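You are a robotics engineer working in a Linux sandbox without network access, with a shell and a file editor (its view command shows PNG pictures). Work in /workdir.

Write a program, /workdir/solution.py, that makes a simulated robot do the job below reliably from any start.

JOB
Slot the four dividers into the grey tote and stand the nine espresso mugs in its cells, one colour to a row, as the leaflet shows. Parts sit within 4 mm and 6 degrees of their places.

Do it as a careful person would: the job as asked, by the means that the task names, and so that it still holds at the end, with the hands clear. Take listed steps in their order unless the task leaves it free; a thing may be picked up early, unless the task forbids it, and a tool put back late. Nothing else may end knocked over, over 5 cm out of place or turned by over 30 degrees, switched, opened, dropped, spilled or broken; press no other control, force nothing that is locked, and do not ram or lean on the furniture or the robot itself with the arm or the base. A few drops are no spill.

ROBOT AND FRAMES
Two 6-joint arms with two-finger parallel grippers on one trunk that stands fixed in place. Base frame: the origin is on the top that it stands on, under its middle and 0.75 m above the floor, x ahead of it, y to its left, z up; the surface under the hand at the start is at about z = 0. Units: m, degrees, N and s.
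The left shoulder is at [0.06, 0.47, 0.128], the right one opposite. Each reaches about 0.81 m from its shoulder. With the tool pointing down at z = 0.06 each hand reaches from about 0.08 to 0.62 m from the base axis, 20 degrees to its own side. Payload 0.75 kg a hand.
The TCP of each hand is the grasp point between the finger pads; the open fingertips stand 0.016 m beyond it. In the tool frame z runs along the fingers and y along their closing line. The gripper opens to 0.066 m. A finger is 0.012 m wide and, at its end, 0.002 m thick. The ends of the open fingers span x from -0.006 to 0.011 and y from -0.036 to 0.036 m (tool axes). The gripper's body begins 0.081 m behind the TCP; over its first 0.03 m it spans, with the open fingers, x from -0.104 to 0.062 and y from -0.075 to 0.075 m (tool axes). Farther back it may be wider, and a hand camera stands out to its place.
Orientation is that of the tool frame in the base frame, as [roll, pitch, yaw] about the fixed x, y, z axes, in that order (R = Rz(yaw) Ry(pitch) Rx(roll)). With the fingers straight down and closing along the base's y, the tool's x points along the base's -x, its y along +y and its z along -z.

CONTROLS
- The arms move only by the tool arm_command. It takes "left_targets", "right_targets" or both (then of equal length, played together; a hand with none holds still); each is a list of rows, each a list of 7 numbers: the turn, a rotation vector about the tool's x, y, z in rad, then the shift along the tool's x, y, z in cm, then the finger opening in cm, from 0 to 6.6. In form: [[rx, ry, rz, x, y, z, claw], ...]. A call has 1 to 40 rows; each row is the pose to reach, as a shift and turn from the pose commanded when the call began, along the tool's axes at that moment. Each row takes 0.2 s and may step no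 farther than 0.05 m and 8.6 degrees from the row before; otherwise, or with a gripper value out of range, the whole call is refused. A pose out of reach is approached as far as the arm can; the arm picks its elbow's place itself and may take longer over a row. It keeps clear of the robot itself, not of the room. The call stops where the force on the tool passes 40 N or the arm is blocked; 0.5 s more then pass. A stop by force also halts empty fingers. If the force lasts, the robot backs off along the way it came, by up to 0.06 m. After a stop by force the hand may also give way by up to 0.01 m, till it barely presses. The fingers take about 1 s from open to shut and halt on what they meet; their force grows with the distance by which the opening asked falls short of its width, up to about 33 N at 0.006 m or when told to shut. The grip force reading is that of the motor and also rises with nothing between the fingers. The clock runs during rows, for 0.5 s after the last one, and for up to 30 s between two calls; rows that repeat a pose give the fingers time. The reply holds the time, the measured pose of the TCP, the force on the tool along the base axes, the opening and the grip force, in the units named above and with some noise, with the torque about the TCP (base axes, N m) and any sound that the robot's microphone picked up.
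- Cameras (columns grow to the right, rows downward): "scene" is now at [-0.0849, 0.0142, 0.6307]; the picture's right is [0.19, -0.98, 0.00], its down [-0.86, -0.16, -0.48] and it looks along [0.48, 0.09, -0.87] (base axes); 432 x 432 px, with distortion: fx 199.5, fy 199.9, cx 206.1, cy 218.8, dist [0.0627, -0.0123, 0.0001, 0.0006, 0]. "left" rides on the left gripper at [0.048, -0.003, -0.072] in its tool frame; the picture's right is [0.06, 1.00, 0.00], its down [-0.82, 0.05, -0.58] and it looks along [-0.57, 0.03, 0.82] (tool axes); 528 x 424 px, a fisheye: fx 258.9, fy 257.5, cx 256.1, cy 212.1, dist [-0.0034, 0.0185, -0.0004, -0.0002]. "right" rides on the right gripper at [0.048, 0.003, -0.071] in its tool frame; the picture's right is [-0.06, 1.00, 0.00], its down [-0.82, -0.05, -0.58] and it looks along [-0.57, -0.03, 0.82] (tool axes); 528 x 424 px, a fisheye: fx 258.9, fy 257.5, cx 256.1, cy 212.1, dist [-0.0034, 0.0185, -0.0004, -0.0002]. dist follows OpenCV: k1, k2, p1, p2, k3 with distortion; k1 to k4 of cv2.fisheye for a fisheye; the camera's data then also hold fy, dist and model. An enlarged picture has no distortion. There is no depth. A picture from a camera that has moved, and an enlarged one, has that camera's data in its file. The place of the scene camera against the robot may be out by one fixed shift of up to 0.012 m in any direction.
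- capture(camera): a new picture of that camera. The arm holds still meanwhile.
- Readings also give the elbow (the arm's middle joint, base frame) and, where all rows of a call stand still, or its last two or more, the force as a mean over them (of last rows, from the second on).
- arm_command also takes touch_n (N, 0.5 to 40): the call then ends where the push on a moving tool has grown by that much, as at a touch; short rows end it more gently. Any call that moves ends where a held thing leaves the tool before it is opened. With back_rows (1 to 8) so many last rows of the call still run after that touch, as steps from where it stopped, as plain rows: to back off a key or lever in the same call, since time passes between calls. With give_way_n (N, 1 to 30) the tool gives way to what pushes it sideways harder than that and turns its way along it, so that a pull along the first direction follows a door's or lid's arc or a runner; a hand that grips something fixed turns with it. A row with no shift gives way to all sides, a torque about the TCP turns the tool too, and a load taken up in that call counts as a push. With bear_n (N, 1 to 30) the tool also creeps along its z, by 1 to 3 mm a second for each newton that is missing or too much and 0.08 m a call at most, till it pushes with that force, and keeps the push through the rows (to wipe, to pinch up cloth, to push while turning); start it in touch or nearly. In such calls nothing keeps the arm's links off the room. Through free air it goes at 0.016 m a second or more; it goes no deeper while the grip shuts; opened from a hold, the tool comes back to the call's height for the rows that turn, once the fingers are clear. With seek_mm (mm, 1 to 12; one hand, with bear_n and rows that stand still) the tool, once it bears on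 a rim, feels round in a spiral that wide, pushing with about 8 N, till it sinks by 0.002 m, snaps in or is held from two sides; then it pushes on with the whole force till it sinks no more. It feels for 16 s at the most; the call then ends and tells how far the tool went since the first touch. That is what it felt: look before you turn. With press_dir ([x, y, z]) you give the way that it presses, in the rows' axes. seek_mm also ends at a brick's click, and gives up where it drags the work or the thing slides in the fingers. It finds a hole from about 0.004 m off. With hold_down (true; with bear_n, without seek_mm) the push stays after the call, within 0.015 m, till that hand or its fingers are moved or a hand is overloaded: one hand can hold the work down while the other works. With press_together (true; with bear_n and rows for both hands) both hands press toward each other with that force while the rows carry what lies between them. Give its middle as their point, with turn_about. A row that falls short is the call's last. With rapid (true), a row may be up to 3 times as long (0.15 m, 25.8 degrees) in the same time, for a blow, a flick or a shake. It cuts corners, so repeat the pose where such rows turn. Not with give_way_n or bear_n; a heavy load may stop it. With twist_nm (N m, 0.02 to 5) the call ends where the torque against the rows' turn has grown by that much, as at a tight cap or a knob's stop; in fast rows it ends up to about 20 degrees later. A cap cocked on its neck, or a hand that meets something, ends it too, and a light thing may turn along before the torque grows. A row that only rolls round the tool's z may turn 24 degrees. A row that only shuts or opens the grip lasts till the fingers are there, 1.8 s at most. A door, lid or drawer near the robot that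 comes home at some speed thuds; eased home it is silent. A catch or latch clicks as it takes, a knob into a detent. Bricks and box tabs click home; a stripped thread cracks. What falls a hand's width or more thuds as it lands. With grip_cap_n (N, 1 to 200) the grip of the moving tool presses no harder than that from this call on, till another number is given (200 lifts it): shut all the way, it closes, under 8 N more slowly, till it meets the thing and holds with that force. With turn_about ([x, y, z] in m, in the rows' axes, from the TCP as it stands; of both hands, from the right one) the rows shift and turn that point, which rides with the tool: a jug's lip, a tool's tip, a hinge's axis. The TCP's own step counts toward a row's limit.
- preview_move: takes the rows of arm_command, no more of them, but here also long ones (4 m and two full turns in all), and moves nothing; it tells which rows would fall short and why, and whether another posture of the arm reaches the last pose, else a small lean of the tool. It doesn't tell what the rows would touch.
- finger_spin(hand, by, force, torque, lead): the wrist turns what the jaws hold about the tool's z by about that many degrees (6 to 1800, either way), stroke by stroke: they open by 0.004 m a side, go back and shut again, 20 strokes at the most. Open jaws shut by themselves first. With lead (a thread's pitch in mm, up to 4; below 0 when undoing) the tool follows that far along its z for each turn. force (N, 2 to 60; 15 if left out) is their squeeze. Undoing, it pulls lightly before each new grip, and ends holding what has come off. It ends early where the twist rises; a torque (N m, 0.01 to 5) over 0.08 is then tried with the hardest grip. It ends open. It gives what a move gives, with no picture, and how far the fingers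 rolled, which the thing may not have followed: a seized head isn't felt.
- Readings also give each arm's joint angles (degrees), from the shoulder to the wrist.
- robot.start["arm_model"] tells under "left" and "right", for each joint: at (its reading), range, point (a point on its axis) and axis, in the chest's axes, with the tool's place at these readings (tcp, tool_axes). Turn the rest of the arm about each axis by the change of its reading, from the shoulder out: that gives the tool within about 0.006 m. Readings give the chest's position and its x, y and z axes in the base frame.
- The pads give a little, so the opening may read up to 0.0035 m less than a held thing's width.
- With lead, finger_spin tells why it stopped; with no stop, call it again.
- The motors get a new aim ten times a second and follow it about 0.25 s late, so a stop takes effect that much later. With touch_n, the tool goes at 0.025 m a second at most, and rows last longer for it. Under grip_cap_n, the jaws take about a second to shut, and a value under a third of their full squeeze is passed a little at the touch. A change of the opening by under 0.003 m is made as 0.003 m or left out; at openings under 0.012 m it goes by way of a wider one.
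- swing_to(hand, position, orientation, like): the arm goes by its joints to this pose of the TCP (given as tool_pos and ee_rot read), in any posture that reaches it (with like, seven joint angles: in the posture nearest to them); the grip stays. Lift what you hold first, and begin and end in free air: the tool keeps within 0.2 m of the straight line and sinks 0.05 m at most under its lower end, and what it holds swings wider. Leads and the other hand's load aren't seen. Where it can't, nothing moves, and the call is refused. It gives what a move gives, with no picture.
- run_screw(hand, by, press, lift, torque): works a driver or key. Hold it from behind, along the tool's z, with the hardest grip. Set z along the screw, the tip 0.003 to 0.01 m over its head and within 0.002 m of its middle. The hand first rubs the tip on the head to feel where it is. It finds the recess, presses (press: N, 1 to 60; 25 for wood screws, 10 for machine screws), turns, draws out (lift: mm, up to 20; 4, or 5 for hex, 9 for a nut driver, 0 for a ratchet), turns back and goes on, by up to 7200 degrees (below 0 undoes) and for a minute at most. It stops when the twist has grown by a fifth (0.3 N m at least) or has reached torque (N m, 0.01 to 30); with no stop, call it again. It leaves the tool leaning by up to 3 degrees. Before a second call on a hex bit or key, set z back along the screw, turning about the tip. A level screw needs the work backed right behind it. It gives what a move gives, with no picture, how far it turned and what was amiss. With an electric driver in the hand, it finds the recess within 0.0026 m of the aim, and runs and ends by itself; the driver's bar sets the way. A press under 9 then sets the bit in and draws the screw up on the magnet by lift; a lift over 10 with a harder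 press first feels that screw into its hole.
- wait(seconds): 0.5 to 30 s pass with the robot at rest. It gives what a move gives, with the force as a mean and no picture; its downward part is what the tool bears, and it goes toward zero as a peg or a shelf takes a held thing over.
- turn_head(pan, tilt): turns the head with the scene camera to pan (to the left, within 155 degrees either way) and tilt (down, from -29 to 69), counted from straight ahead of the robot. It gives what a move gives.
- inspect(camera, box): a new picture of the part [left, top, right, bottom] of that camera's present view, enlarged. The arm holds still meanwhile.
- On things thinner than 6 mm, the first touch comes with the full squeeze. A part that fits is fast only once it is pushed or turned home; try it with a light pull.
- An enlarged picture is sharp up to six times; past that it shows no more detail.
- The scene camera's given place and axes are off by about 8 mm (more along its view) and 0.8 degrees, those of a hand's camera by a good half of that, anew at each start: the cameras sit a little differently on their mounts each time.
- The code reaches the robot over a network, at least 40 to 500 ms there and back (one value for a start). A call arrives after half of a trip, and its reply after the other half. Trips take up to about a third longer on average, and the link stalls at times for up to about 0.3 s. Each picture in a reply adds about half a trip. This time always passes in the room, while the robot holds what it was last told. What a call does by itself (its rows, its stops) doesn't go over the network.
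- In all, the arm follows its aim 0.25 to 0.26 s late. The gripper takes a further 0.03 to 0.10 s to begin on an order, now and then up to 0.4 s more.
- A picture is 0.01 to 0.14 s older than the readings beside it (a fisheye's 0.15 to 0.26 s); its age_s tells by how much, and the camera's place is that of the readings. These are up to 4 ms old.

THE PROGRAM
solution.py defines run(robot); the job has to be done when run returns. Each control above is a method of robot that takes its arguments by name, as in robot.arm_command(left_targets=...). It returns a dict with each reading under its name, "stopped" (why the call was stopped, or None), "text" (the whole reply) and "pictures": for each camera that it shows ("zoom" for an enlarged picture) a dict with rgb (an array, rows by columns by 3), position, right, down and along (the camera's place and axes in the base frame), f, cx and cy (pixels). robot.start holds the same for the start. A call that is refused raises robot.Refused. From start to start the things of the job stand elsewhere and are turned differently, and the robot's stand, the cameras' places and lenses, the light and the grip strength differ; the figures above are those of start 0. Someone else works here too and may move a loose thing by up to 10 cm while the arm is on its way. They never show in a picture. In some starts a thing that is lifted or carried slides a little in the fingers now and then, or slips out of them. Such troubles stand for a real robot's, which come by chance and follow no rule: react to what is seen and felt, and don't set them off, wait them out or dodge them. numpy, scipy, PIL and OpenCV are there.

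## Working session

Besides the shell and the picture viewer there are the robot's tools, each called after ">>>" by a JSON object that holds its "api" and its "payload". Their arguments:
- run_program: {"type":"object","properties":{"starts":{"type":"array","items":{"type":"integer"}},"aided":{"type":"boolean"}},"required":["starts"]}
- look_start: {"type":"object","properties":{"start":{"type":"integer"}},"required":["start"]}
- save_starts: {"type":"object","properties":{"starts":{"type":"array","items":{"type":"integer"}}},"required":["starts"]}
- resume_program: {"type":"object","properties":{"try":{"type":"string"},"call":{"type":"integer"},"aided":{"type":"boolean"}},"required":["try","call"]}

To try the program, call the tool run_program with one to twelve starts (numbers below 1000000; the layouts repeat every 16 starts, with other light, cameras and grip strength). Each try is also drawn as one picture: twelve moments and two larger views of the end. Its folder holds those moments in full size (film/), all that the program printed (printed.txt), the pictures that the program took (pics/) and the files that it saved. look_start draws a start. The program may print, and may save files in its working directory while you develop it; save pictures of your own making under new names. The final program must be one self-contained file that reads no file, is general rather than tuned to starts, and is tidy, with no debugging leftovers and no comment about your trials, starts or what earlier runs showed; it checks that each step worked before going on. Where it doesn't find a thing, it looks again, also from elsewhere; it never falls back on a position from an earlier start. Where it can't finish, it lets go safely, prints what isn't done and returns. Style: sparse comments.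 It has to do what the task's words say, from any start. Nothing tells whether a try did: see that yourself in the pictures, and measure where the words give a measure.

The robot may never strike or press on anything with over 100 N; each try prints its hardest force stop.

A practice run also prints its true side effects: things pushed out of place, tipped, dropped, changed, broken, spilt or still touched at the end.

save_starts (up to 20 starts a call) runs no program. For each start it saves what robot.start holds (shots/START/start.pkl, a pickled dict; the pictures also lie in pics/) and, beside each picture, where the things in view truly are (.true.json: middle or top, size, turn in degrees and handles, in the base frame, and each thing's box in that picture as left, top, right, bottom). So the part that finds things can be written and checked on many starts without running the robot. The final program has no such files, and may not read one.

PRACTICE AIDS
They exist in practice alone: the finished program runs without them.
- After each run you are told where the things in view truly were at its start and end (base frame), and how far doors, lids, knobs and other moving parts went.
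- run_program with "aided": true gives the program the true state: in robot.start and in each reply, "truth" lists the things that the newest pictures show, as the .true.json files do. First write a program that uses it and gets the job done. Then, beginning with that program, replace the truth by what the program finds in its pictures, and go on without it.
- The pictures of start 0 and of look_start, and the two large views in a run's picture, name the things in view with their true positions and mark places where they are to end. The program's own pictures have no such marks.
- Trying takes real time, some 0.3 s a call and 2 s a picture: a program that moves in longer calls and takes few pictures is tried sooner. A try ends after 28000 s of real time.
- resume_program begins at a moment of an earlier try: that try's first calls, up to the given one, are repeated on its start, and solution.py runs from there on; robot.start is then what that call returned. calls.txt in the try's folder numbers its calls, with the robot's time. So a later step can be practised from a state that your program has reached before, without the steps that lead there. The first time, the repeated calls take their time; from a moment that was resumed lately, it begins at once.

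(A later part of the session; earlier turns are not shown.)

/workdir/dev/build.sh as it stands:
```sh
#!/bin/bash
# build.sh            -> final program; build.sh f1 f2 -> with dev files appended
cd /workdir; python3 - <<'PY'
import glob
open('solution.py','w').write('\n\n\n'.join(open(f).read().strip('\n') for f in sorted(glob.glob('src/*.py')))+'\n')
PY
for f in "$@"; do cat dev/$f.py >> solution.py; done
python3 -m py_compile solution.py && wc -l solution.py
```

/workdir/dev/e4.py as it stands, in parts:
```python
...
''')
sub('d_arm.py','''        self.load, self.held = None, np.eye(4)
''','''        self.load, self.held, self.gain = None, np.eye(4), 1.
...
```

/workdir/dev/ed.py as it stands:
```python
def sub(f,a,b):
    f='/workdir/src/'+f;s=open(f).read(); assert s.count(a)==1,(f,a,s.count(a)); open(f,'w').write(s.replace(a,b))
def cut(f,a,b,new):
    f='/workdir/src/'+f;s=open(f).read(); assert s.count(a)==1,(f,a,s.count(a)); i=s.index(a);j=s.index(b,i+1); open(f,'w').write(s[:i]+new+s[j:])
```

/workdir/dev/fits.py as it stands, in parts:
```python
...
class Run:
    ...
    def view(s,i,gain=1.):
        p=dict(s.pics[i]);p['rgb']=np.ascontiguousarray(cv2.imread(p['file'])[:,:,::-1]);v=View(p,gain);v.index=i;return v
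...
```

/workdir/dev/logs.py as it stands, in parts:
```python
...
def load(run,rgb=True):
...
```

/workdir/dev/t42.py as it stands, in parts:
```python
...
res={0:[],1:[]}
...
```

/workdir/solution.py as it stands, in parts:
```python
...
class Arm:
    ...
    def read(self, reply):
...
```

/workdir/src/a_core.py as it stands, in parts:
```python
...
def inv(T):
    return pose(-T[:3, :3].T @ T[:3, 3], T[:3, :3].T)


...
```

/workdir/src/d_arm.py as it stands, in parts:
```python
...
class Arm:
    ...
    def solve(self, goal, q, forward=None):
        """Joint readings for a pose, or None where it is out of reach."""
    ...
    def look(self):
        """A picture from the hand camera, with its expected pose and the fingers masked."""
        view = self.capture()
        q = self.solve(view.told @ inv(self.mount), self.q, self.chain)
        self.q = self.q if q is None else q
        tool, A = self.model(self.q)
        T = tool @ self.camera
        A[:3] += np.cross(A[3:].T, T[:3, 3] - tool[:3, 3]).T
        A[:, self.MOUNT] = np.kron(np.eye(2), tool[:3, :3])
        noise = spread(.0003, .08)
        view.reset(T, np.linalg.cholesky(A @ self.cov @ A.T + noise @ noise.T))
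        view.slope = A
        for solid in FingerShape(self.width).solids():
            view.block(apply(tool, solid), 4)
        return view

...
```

```bash
cd /workdir && awk '/^\[547/{f=1} f{print; n++} n>34{exit}' runs/030_start1103/out.txt | cut -c1-170; cat src/b_fit.py | sed -n 95,202p
```

```text
[547 t=740] PLAN yellow 1 [-14.6 212.2] 132 left turn 8 lean 22 shift -5 final 1.2s
[547 t=740] fetch left yellow 
    #401 examine v249:y83/127 | v249(1.5 0.2) yellow(0.2 1.0)
  approach [-0.5  0.5  0.7 -0.2  0.1 -0.2]
    #402 examine v250:y87/138 | v250(0.4 0.2) yellow(0.3 0.1)
[557 t=766] put_in left 
  approach [-0.7 -0.4 -1.9  0.1 -0.1 -0.2]
    #403 tote_at_rest v252:T89/95 | Tote(0.7 0.0)
    #404 see_held_mug v251:y86/121 | yellow(0.7 0.2)
    #405 measure_load v251:T80/95,s54/73,s56/81,l67/82,l66/72 | v251(1.7 0.2)
  miss 68 [-0.6  0.8 11.6 -0.7  0.8 11.6 -0.7  1.1 11.5]
  approach [-0.1 -0.1 -1.5  0.  -0.2 -0. ]
    #406 tote_at_rest v254:T90/92 | Tote(0.7 0.0)
    #407 see_held_mug v253:y88/122 | yellow(0.0 0.0)
    #408 measure_load v253:T79/93,s53/75,s56/85,l66/91,l66/77 | v253(0.6 0.0)
  miss 68 [-1.9  1.2  1.2 -2.1  1.2  1.2 -2.   1.3  1. ]
    #409 tote_at_rest v256:T88/92 | Tote(0.7 0.0)
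    #410 see_held_mug v255:y91/121 | yellow(0.1 0.2)
    #411 measure_load v255:T71/75,s68/76,s72/102,l75/105,l77/70 | v255(0.5 0.2)
  astray 0.50 [-1.8  0.6 19.9  0.   0.1 -0.2]
    #412 tote_at_rest v258:T88/91 | Tote(0.7 0.0)
    #413 see_held_mug v257:y90/122 | yellow(0.1 0.1)
    #414 measure_load v257:T73/62,s67/66,s76/114,l75/92,l80/76 | v257(0.2 0.1)
  miss 0 [-1.6  0.8  0.5 -1.7  0.8  0.5 -1.7  0.8  0.4]
  astray 0.47 [-1.6  0.8  0.5  0.   0.1 -0. ]
  astray 0.47 [-1.6  0.8  0.5  0.   0.1 -0. ]
    #415 tote_at_rest v260:T87/91 | Tote(0.7 0.0)
    #416 see_held_mug v259:y90/122 | yellow(0.0 0.1)
    #417 measure_load v259:T72/59,s69/66,s76/116,l75/92,l79/78 | v259(0.1 0.1)
  miss 0 [-2.4  0.7 -0.2 -2.4  0.8 -0.2 -2.4  0.9 -0.3]
  astray 0.65 [-2.4  0.7 -0.2  0.1  0.   0.2]
  astray 0.65 [-2.4  0.7 -0.2  0.1  0.   0.2]
    #418 tote_at_rest v262:T87/91 | Tote(0.7 0.0)
    #419 see_held_mug v261:y90/122 | yellow(0.0 0.1)
    #420 measure_load v261:T73/60,s67/67,s76/113,l75/93,l78/78 | v261(0.6 0.1)

def hidden(eye, P, bodies):
    """Which of these points lie behind one of the bodies."""
    backs = [(body.shape, inv(body.T)) for body in bodies]
    return np.any([np.zeros(len(P), bool)] + [shape.hides(apply(T, eye), apply(T, P)) for shape, T in backs], 0)


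def room_at(P, bodies):
    """The distance from each of these points to the nearest of the bodies."""
    return np.min([body.shape.distance(apply(inv(body.T), P)) for body in bodies], 0)


class Matches:
    """Image edges found across the outline of one body in one view."""

    def __init__(self, view, body, others, reach):
        self.view, self.body = view, body
        eye = view.T[:3, 3]
        E = body.shape.edges(apply(inv(body.T), eye))
        P, R = apply(body.T, E[:, :3]), body.T[:3, :3]
        along, ray = E[:, 3:6] @ R.T, unit(P - eye)
        side = unit(np.cross(along, ray))
        side *= np.sign((side * (E[:, 6:9] @ R.T)).sum(1))[:, None]
        P = P + side * E[:, 12:13]
        uv = view.project(P)
        keep = view.sample(view.free, uv) > 0
        keep &= ((P - eye) @ view.T[:3, 2] > .01) & (norm(np.cross(along, ray)) > .2)
        keep &= ~hidden(eye, P, [other for other in others if other is not body])
        P, E, uv, along, side = (a[keep] for a in (P, E, uv, along, side))
        self.count, self.P, self.uv, self.weight = len(P), P, uv, E[:, 13]
        if not self.count:
            return
        D = np.stack([(view.project(P + 1e-5 * a) - uv) / 1e-5 for a in np.eye(3)], -1)
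        tangent = unit(np.einsum('nij,nj->ni', D, along))
        normal = tangent[:, ::-1] * [1, -1]
        normal *= np.sign(np.einsum('ni,nij,nj->n', normal, D, side))[:, None]
        g = np.einsum('ni,nij->nj', normal, D)
        self.normal = normal
        self.jac = {body: np.c_[g, np.cross(P - body.T[:3, 3], g)] @ body.root,
                    view: -np.c_[g, np.cross(P - eye, g)] @ view.root}
        self.noise = np.hypot(.45, .00025 * norm(g))
        sway = np.sqrt(sum((j ** 2).sum(1) for j in self.jac.values()))
        span = int(np.clip(reach * sway.max() + 4 * self.noise.max(), 5, 70))
        steps = np.arange(-span - 2, span + 3)
        grid = uv[:, None] + steps[:, None] * normal[:, None]
        profile = sum(view.sample(view.log, grid + k * tangent[:, None]) for k in (-1.5, 0, 1.5)) / 3
        slope = profile[:, 2:] - profile[:, :-2]
        cue = E[:, 9:12]
        slope = np.where(cue.any(1)[:, None], np.einsum('nsc,nc->ns', slope, cue), norm(slope) / 1.7)
        a, b, c = slope[:, :-2], slope[:, 1:-1], slope[:, 2:]
        peak = (b > a) & (b >= c) & (b > .02) & (view.sample(view.free, grid[:, 2:-2]) > 0)
        score = np.where(peak, b * b / (b * b + .08 ** 2), 0)
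        place = steps[2:-2] + (a - c) / np.minimum(2 * (a - 2 * b + c), -1e-9) * peak
        best = np.argsort(-score, 1)[:, :6]
        self.score, self.place = np.take_along_axis(score, best, 1), np.take_along_axis(place, best, 1)


def align(pairs, others=(), starts=60):
    """Fits the poses of views and bodies to image edges; gives each pair's (share matched, samples)."""
    movers = list(dict.fromkeys(b for pair in pairs for b in pair))
    cuts = np.cumsum([0] + [b.root.shape[1] for b in movers])
    part = {b: slice(i, j) for b, i, j in zip(movers, cuts, cuts[1:])}
    solids = list(dict.fromkeys([body for _, body in pairs] + list(others)))
    n, rng = cuts[-1], np.random.default_rng(0)
    z = np.zeros(n)
    result = {pair: (0., 0) for pair in pairs}
    for b in movers:
        b.T = b.guess.copy()
    for reach, tries in ((3., starts), (.5, starts // 3), (0, 1), (0, 1)):
        found = [m for m in (Matches(*pair, solids, reach) for pair in pairs) if m.count]
        if not found:
            break
        J = np.zeros((sum(m.count for m in found), n))
        ends = np.cumsum([0] + [m.count for m in found])
        for m, i, j in zip(found, ends, ends[1:]):
            for b, block in m.jac.items():
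                J[i:j, part[b]] = block
        place, score, noise, weight = (np.concatenate([getattr(m, k) for m in found])
                                       for k in ('place', 'score', 'noise', 'weight'))
        dz = rng.normal(size=(tries * 12, n)) * reach / 3
        dz[0] = 0

        def fitness(dz, blur):
            r = place - (dz @ J.T)[..., None]
            w = score * np.exp(-.5 * (r / blur[:, None]) ** 2)
            return w.max(2) @ weight - ((z + dz) ** 2).sum(1), r, w

        wide = reach * norm(J) / 10
        dz = dz[np.argsort(-fitness(dz, 2 * noise + wide)[0])[:tries]] if tries > 1 else dz[:1]
        for k in (1, 1, .7, .5, .35, .2, .1, 0, 0):
            blur = 1.5 * noise + k * (wide + noise)
            _, r, w = fitness(dz, blur)
            w *= (weight / blur ** 2)[:, None] / (w.sum(2, keepdims=True) + .15)
            H = (J.T * w.sum(2)[:, None]) @ J + np.eye(n)
            dz = dz + np.linalg.solve(H, ((w * r).sum(2) @ J - z - dz)[..., None])[..., 0]
        value, _, w = fitness(dz, 1.5 * noise)
        k = np.argmax(value)
        z = z + dz[k]
        cov = np.linalg.inv(H[k])
        for b in movers:
            b.T = nudged(b.guess, b.root @ z[part[b]])
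            b.cov = b.root @ cov[part[b], part[b]] @ b.root.T
        result = {pair: (0., 0) for pair in pairs}
        for m, i, j in zip(found, ends, ends[1:]):
            result[m.view, m.body] = (np.average(w[k, i:j].max(1), weights=m.weight), m.count)
    return result
```

```bash
cd /workdir/dev && cat > mountchk.py <<'EOF'
import sys, numpy as np, logs
from scipy.spatial.transform import Rotation as R
np.set_printoptions(precision=2,suppress=True,linewidth=200)
def P(p,M):
    T=np.eye(4);T[:3,:3]=M;T[:3,3]=p;return T
for run in sys.argv[1:]:
    L=logs.load(run,False); last={}; res={'left':[],'right':[]}
    for name,kw,r in L:
        for s in res:
            if s+'_tool_pos' in r:
                last[s]=(P(r[s+'_tool_pos'],R.from_euler('xyz',r[s+'_ee_rot'],degrees=True).as_matrix()),name)
            p=r.get('pictures',{}).get(s)
            if p:
                C=P(p['position'],R.from_matrix(np.array([p['right'],p['down'],p['along']]).T).as_matrix())
                M=np.linalg.inv(last[s][0])@C
                res[s].append((name,last[s][1],M))
    for s in res:
        Ms=[m for _,_,m in res[s]]
        ref=P(np.median([m[:3,3] for m in Ms],0),R.from_matrix([m[:3,:3] for m in Ms]).mean().as_matrix())
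        def d(m):
            D=m@np.linalg.inv(ref); return np.r_[D[:3,3]*1e3,R.from_matrix(D[:3,:3]).as_rotvec(degrees=True)]
        D=np.array([d(m) for m in Ms])
        w=[d(m) for n,l,m in res[s] if l=='wait']
        print(run,s,len(Ms),'sd',D.std(0),'| start',D[0],'| wait',*w[:2])
EOF
python3 mountchk.py 030_start1103 030_start1133 030_start1078 030_start1157 030_start70
```

```text
030_start1103 left 149 sd [1.01 0.42 0.3  0.05 0.06 0.03] | start [ 1.44  1.33  0.13 -0.11  0.04 -0.03] | wait [ 1.58  1.39  0.31 -0.13  0.04 -0.06] [ 1.58  1.39  0.41 -0.13  0.04 -0.06]
030_start1103 right 72 sd [0.45 0.41 0.19 0.05 0.05 0.03] | start [ 0.62  0.53  0.02 -0.04  0.08 -0.  ] | wait [ 0.47  0.54  0.09 -0.01  0.04  0.02] [ 0.48  0.53  0.2  -0.01  0.04  0.02]
030_start1133 left 149 sd [0.82 0.72 0.24 0.04 0.05 0.03] | start [ 1.64 -1.49  0.28  0.02  0.06  0.01] | wait [ 1.78 -1.3   0.17  0.01  0.13  0.02] [ 1.78 -1.3   0.27  0.01  0.13  0.02]
030_start1133 right 73 sd [0.36 0.53 0.15 0.04 0.06 0.03] | start [ 0.26 -0.9   0.07  0.    0.02 -0.04] | wait [ 0.19 -1.    0.05 -0.03  0.04  0.02] [ 0.2  -1.01  0.16 -0.03  0.04  0.02]
030_start1078 left 125 sd [0.98 0.35 0.35 0.04 0.04 0.03] | start [1.53 0.73 0.11 0.04 0.03 0.05] | wait [ 1.57  0.63  0.21  0.03  0.06 -0.02] [ 1.58  0.64  0.32  0.02  0.07 -0.01]
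030_start1078 right 32 sd [0.45 0.34 0.19 0.05 0.04 0.04] | start [0.46 0.17 0.19 0.04 0.07 0.04] | wait [ 0.85  0.1   0.04  0.06  0.07 -0.04] [ 0.86  0.08  0.15  0.07  0.07 -0.04]
030_start1157 left 69 sd [0.41 0.43 0.16 0.04 0.03 0.03] | start [ 0.26 -0.7  -0.33  0.    0.03 -0.04] | wait [ 0.07 -0.35 -0.08 -0.01  0.05  0.01] [ 0.08 -0.34  0.02 -0.02  0.06  0.01]
030_start1157 right 88 sd [0.28 0.37 0.22 0.04 0.05 0.03] | start [ 0.03 -0.72 -0.13  0.03  0.09 -0.06] | wait [-0.03 -0.62 -0.02  0.07  0.02 -0.02] [-0.03 -0.62 -0.02  0.07  0.02 -0.02]
030_start70 left 113 sd [0.95 0.66 0.28 0.06 0.09 0.03] | start [ 1.55 -0.15  0.25 -0.12  0.09  0.04] | wait [ 1.37 -0.71 -0.02 -0.13 -0.01 -0.  ] [ 1.38 -0.7   0.08 -0.14 -0.   -0.  ]
030_start70 right 41 sd [0.39 0.37 0.18 0.06 0.06 0.03] | start [ 0.52 -0.44  0.13 -0.13  0.04  0.  ] | wait [ 0.63 -0.5   0.07 -0.06  0.05 -0.04] [ 0.64 -0.51  0.08 -0.05  0.06 -0.04]
```

```bash
cd /workdir/dev && cat > mountchk.py <<'EOF'
import sys, numpy as np, logs
from scipy.spatial.transform import Rotation as R
np.set_printoptions(precision=2,suppress=True,linewidth=200)
def P(p,M):
    T=np.eye(4);T[:3,:3]=M;T[:3,3]=p;return T
for run in sys.argv[1:]:
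    L=logs.load(run,False); last={}; res={'left':[],'right':[]}; keys=set()
    for name,kw,r in L:
        if name=='capture': keys|=set(r)
        for s in res:
            if s+'_tool_pos' in r:
                last[s]=(P(r[s+'_tool_pos'],R.from_euler('xyz',r[s+'_ee_rot'],degrees=True).as_matrix()),name)
            p=r.get('pictures',{}).get(s)
            if p: res[s].append((last[s][0],np.array(p['position'])))
    for s in res:
        A=np.vstack([np.c_[T[:3,:3],np.eye(3)] for T,_ in res[s]]); b=np.concatenate([c-T[:3,3] for T,c in res[s]])
        x=np.linalg.lstsq(A,b,rcond=1e-3)[0]; e=(b-A@x).reshape(-1,3)*1e3
        print(run,s,'m,s',x*1e3,'res sd',e.std(0),'max',np.abs(e).max(0))
print(keys)
EOF
python3 mountchk.py 030_start1103 030_start1133 030_start1078 030_start1157 030_start70
```

```text
030_start1103 left m,s [ 47.49  -2.83 -71.5   -0.26   0.83  -1.33] res sd [0.15 0.15 0.16] max [0.52 0.4  0.7 ]
030_start1103 right m,s [ 47.48   2.86 -71.55  -0.37   0.39   0.33] res sd [0.17 0.14 0.16] max [0.38 0.4  0.38]
030_start1133 left m,s [ 47.51  -2.82 -71.64  -0.79  -0.51  -1.58] res sd [0.16 0.14 0.17] max [0.48 0.39 0.75]
030_start1133 right m,s [ 47.48   2.83 -71.6   -0.29  -0.54   0.3 ] res sd [0.15 0.16 0.14] max [0.38 0.48 0.39]
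030_start1078 left m,s [ 47.49  -2.85 -71.53  -0.56   0.62  -1.32] res sd [0.17 0.15 0.16] max [0.37 0.46 0.57]
030_start1078 right m,s [ 47.52   2.81 -71.43  -0.53   0.1    0.39] res sd [0.14 0.13 0.16] max [0.26 0.3  0.32]
030_start1157 left m,s [ 47.46  -2.81 -71.45   0.02  -0.61  -0.91] res sd [0.15 0.14 0.18] max [0.44 0.31 0.4 ]
030_start1157 right m,s [ 47.5    2.87 -71.64   0.18  -0.37   0.13] res sd [0.16 0.16 0.24] max [0.42 0.38 1.22]
030_start70 left m,s [ 47.44  -2.88 -71.32  -0.93  -0.15  -1.16] res sd [0.15 0.15 0.21] max [0.52 0.38 1.12]
030_start70 right m,s [ 47.49   2.82 -71.41  -0.49  -0.38   0.45] res sd [0.15 0.17 0.16] max [0.39 0.35 0.32]
{'text', 'stopped', 'pictures', 'truth', 'taken'}
```

```bash
cd /workdir/dev && python3 - <<'EOF'
from ed import *
sub('d_arm.py','''        q = self.solve(view.told @ inv(self.mount), self.q, self.chain)
        self.q = self.q if q is None else q
''','')
EOF
python3 - <<'EOF'
import logs
L=[x for x in logs.load('030_start1078',False) if x[0]!='note']
for i in (545,546,578):
    n,kw,r=L[i]; print(i,n,r.get('text','')[:900].replace('\n',' | ') if i!=545 else ''); print(r.get('left_joint angles'), r.get('left_tool_pos'), r.get('left_ee_rot'))
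EOF
grep -n "own_room" ../src/*.py; sed -n 296,392p ../src/f_job.py
```

```text
545 capture 
None None None
546 arm_command clock: 783.9 | left_tool_pos: [0.2079, 0.4962, 0.0696] | left_ee_rot: [179.7, 20.7, 51.7] | left_contact_force: [-0.4, -0.7, 1.6] | left_ft_torque: [-0.02, 0.15, -0.05] | left_grip_width: 0.0658 | left_finger_force: 0.0 | left_joint angles: [-23.3, -17.9, 0.0, 143.7, 10.4, 72.7, -156.3] | left_elbow: [0.0271, 0.456, 0.432] | left hand out of reach, approached as far as the arm can: row 5 (row 5: the arm would meet the robot's body; short by 0.006 m and 0.0 degrees) | right_tool_pos: [0.278, -0.5422, 0.2799] | right_ee_rot: [-175.9, 0.2, -177.7] | right_contact_force: [0.5, 0.1, -0.3] | right_ft_torque: [0.0, 0.02, 0.0] | right_grip_width: 0.066 | right_finger_force: 0.0 | right_joint angles: [-14.9, -24.6, 0.0, 104.2, -3.9, 99.0, -17.9] | right_elbow: [-0.0081, -0.4519, 0.4259] | left joints allow a turn about the tool's z of: [10.0, 0.0] | chest position: [-0.0, -0.0001, 0.128] | chest axes: [[1.0, 0.0, 0.0], [0.0, 1.0, 0.0],
[-23.3, -17.9, 0.0, 143.7, 10.4, 72.7, -156.3] [0.2079, 0.4962, 0.0696] [179.7, 20.7, 51.7]
578 arm_command clock: 817.8 | left_tool_pos: [0.2071, 0.4947, 0.075] | left_ee_rot: [179.5, 20.5, 51.8] | left_contact_force: [-0.2, 0.3, 2.4] | left_ft_torque: [-0.01, 0.17, -0.07] | left_grip_width: 0.0658 | left_finger_force: 0.0 | left_joint angles: [-23.2, -19.2, 0.0, 143.5, 10.5, 73.9, -155.9] | left_elbow: [0.021, 0.4531, 0.431] | left hand out of reach, approached as far as the arm can: row 4 (row 4: the arm would meet the robot's body; short by 0.007 m and 0.0 degrees) | right_tool_pos: [0.278, -0.5422, 0.2799] | right_ee_rot: [-175.9, 0.2, -177.7] | right_contact_force: [0.3, -0.2, -0.3] | right_ft_torque: [0.03, 0.0, 0.0] |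 right_grip_width: 0.066 | right_finger_force: 0.0 | right_joint angles: [-14.9, -24.6, 0.0, 104.2, -3.9, 99.0, -17.9] | right_elbow: [-0.0081, -0.4519, 0.4259] | left joints allow a turn about the tool's z of: [10.0, 0.0] | chest position: [-0.0, -0.0001, 0.128] | chest axes: [[1.0, 0.0, 0.0], [0.0, 1.0, 0.0], 
[-23.2, -19.2, 0.0, 143.5, 10.5, 73.9, -155.9] [0.2071, 0.4947, 0.075] [179.5, 20.5, 51.8]
../src/d_arm.py:213:    def own_room(self, q, opening=None):
../src/e_world.py:64:        return min((np.min(gaps, 0) - radius).min(), arm.own_room(q, opening))
                                            [(part.T, part.wide), (tote @ way, part.narrow)], limit)
                if arm:
                    limit, best = cost - .1, Carry(part, arm, grip, way, None)
        return best

    def plan(self, parts, seat):
        """The next carry towards a seat; a mug may go by way of the table, to change the grip or the hand."""
        if parts[0].board:
            return self.direct(parts, seat)
        onward, taker, regrip = self.hold(parts[0], PLACING_GRIPS, [(self.world.tote.T @ seat, parts[0].narrow)])
        if not taker:
            return None
        picks = cheapest((*self.hold(p, PICKING_GRIPS, [(p.T, OPEN)]), p) for p in parts)
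        carry = self.direct(parts, seat, picks[0][0] + onward + 3)
        for _, arm, grip, part in picks:
            spot = self.stopover(part, UPRIGHT, (arm, grip), (taker, regrip)) if arm and not carry else None
            if spot is not None:
                return Carry(part, arm, grip, None, spot)
        return carry or self.direct(parts, seat)

    def set_aside(self, mug):
        """A carry that stands a mug on a free place; a fallen one may first have to be laid out better."""
        standing, moving = side_grips(mug) if mug.fallen else (PICKING_GRIPS, [])
        for arms in [self.arms] if mug.fallen else [self.arms[:1], self.arms[1:]]:
            _, arm, grip = self.hold(mug, standing, [(mug.T, OPEN)], arms=arms)
            spot = self.stopover(mug, UPRIGHT, (arm, grip)) if arm else None
            if spot is not None:
                return Carry(mug, arm, grip, None, spot)
        _, arm, grip = self.hold(mug, moving, [(mug.T, OPEN)])
        rest = pose(-apply(mug.T, -Z * MUG_H / 2) * [1, 1, 0]) @ mug.T
        for onward in [[(arm, regrip)] for _, regrip in standing[:2]] + [[]]:
            spot = self.stopover(mug, rest, (arm, grip), *onward) if arm else None
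            if spot is not None:
                return Carry(mug, arm, grip, None, spot)

    # Handling

    def fetch(self, arm, part, grip):
        """Picks a part up; False if it turns out to stand too differently for this grip."""
        planned = self.strain(arm, part, part.T @ grip, part.wide)
        self.travel(arm, raised(part.T @ grip, .08))
        for attempt in range(7):
            seen = self.examine(arm, part, near=attempt > 0)
            if not seen or self.strain(arm, part, part.T @ grip, part.wide) > planned + 1.5:
                return False
            goal = raised(part.T @ grip, .048 if part.fallen else .032)
            miss = gap(arm.tool, goal) / (.85 + .15 * attempt)
            if attempt and norm(miss[:2]) < .0018 and norm(miss[3:]) < (1 if part.board else 3) * DEG:
                break
            if norm(miss[3:]) > 15 * DEG:
                self.travel(arm, raised(goal, .03))
            arm.approach(goal)
        else:
            raise Trouble('the hand does not settle over the part')
        if part.board:
            arm.grip(part.wide)
        goal = part.T @ grip
        arm.line(goal, .008)
        if norm(gap(arm.tool, goal)[:3]) > .005:
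            raise Trouble('the fingers met something on the way down')
        arm.grip(0)
        if not part.fits(arm.width):
            raise Trouble('the fingers closed on the wrong width')
        arm.load, arm.held = part, inv(arm.tool) @ part.T
        arm.held[1, 3] -= (arm.held @ grip @ PADS)[1, 3]
        self.filled = {k: p for k, p in self.filled.items() if p is not part}
        part.seat, part.origin = None, part.T
        arm.line(raised(goal, .08), .009, learn=False)
        return True

    def release(self, arm):
        part, arm.load = arm.load, None
        part.reset(arm.tool @ arm.held)
        arm.grip(part.narrow)
        arm.line(raised(arm.tool, .045), .01)
        arm.grip(OPEN)

    def set_down(self, arm, spot):
        """Sets the held mug on the table."""
        mug = arm.load
        self.travel(arm, raised(spot @ inv(arm.held), .08))
        if not mug.fallen:
            arm.held = arm.camera @ self.see_held_mug(arm, self.world.look(arm))
        goal = spot @ inv(arm.held)
        for height in (.042, .015):
            arm.line(raised(goal, height), .012, learn=False)
            if norm(gap(arm.tool, raised(goal, height))[:3]) > .01:
                raise Trouble('something stands where the mug is to be put down')
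        arm.line(raised(goal, -.002 * mug.fallen), .005, learn=False)
        self.release(arm)
        self.world.forget(mug)
        self.world.parts.append(Part(spot, mug.kind))

    def put_back(self, arm):
        """Returns the held divider to the slot that it came from."""
        board = arm.load
        self.travel(arm, raised(board.origin @ inv(arm.held), .08))
```

```bash
cd /workdir && dev/build.sh logwrap && python3 -c "import ast;ast.parse(open('solution.py').read())" && awk 'length>120' src/*.py | wc -l
```

```text
2044 solution.py
0
```

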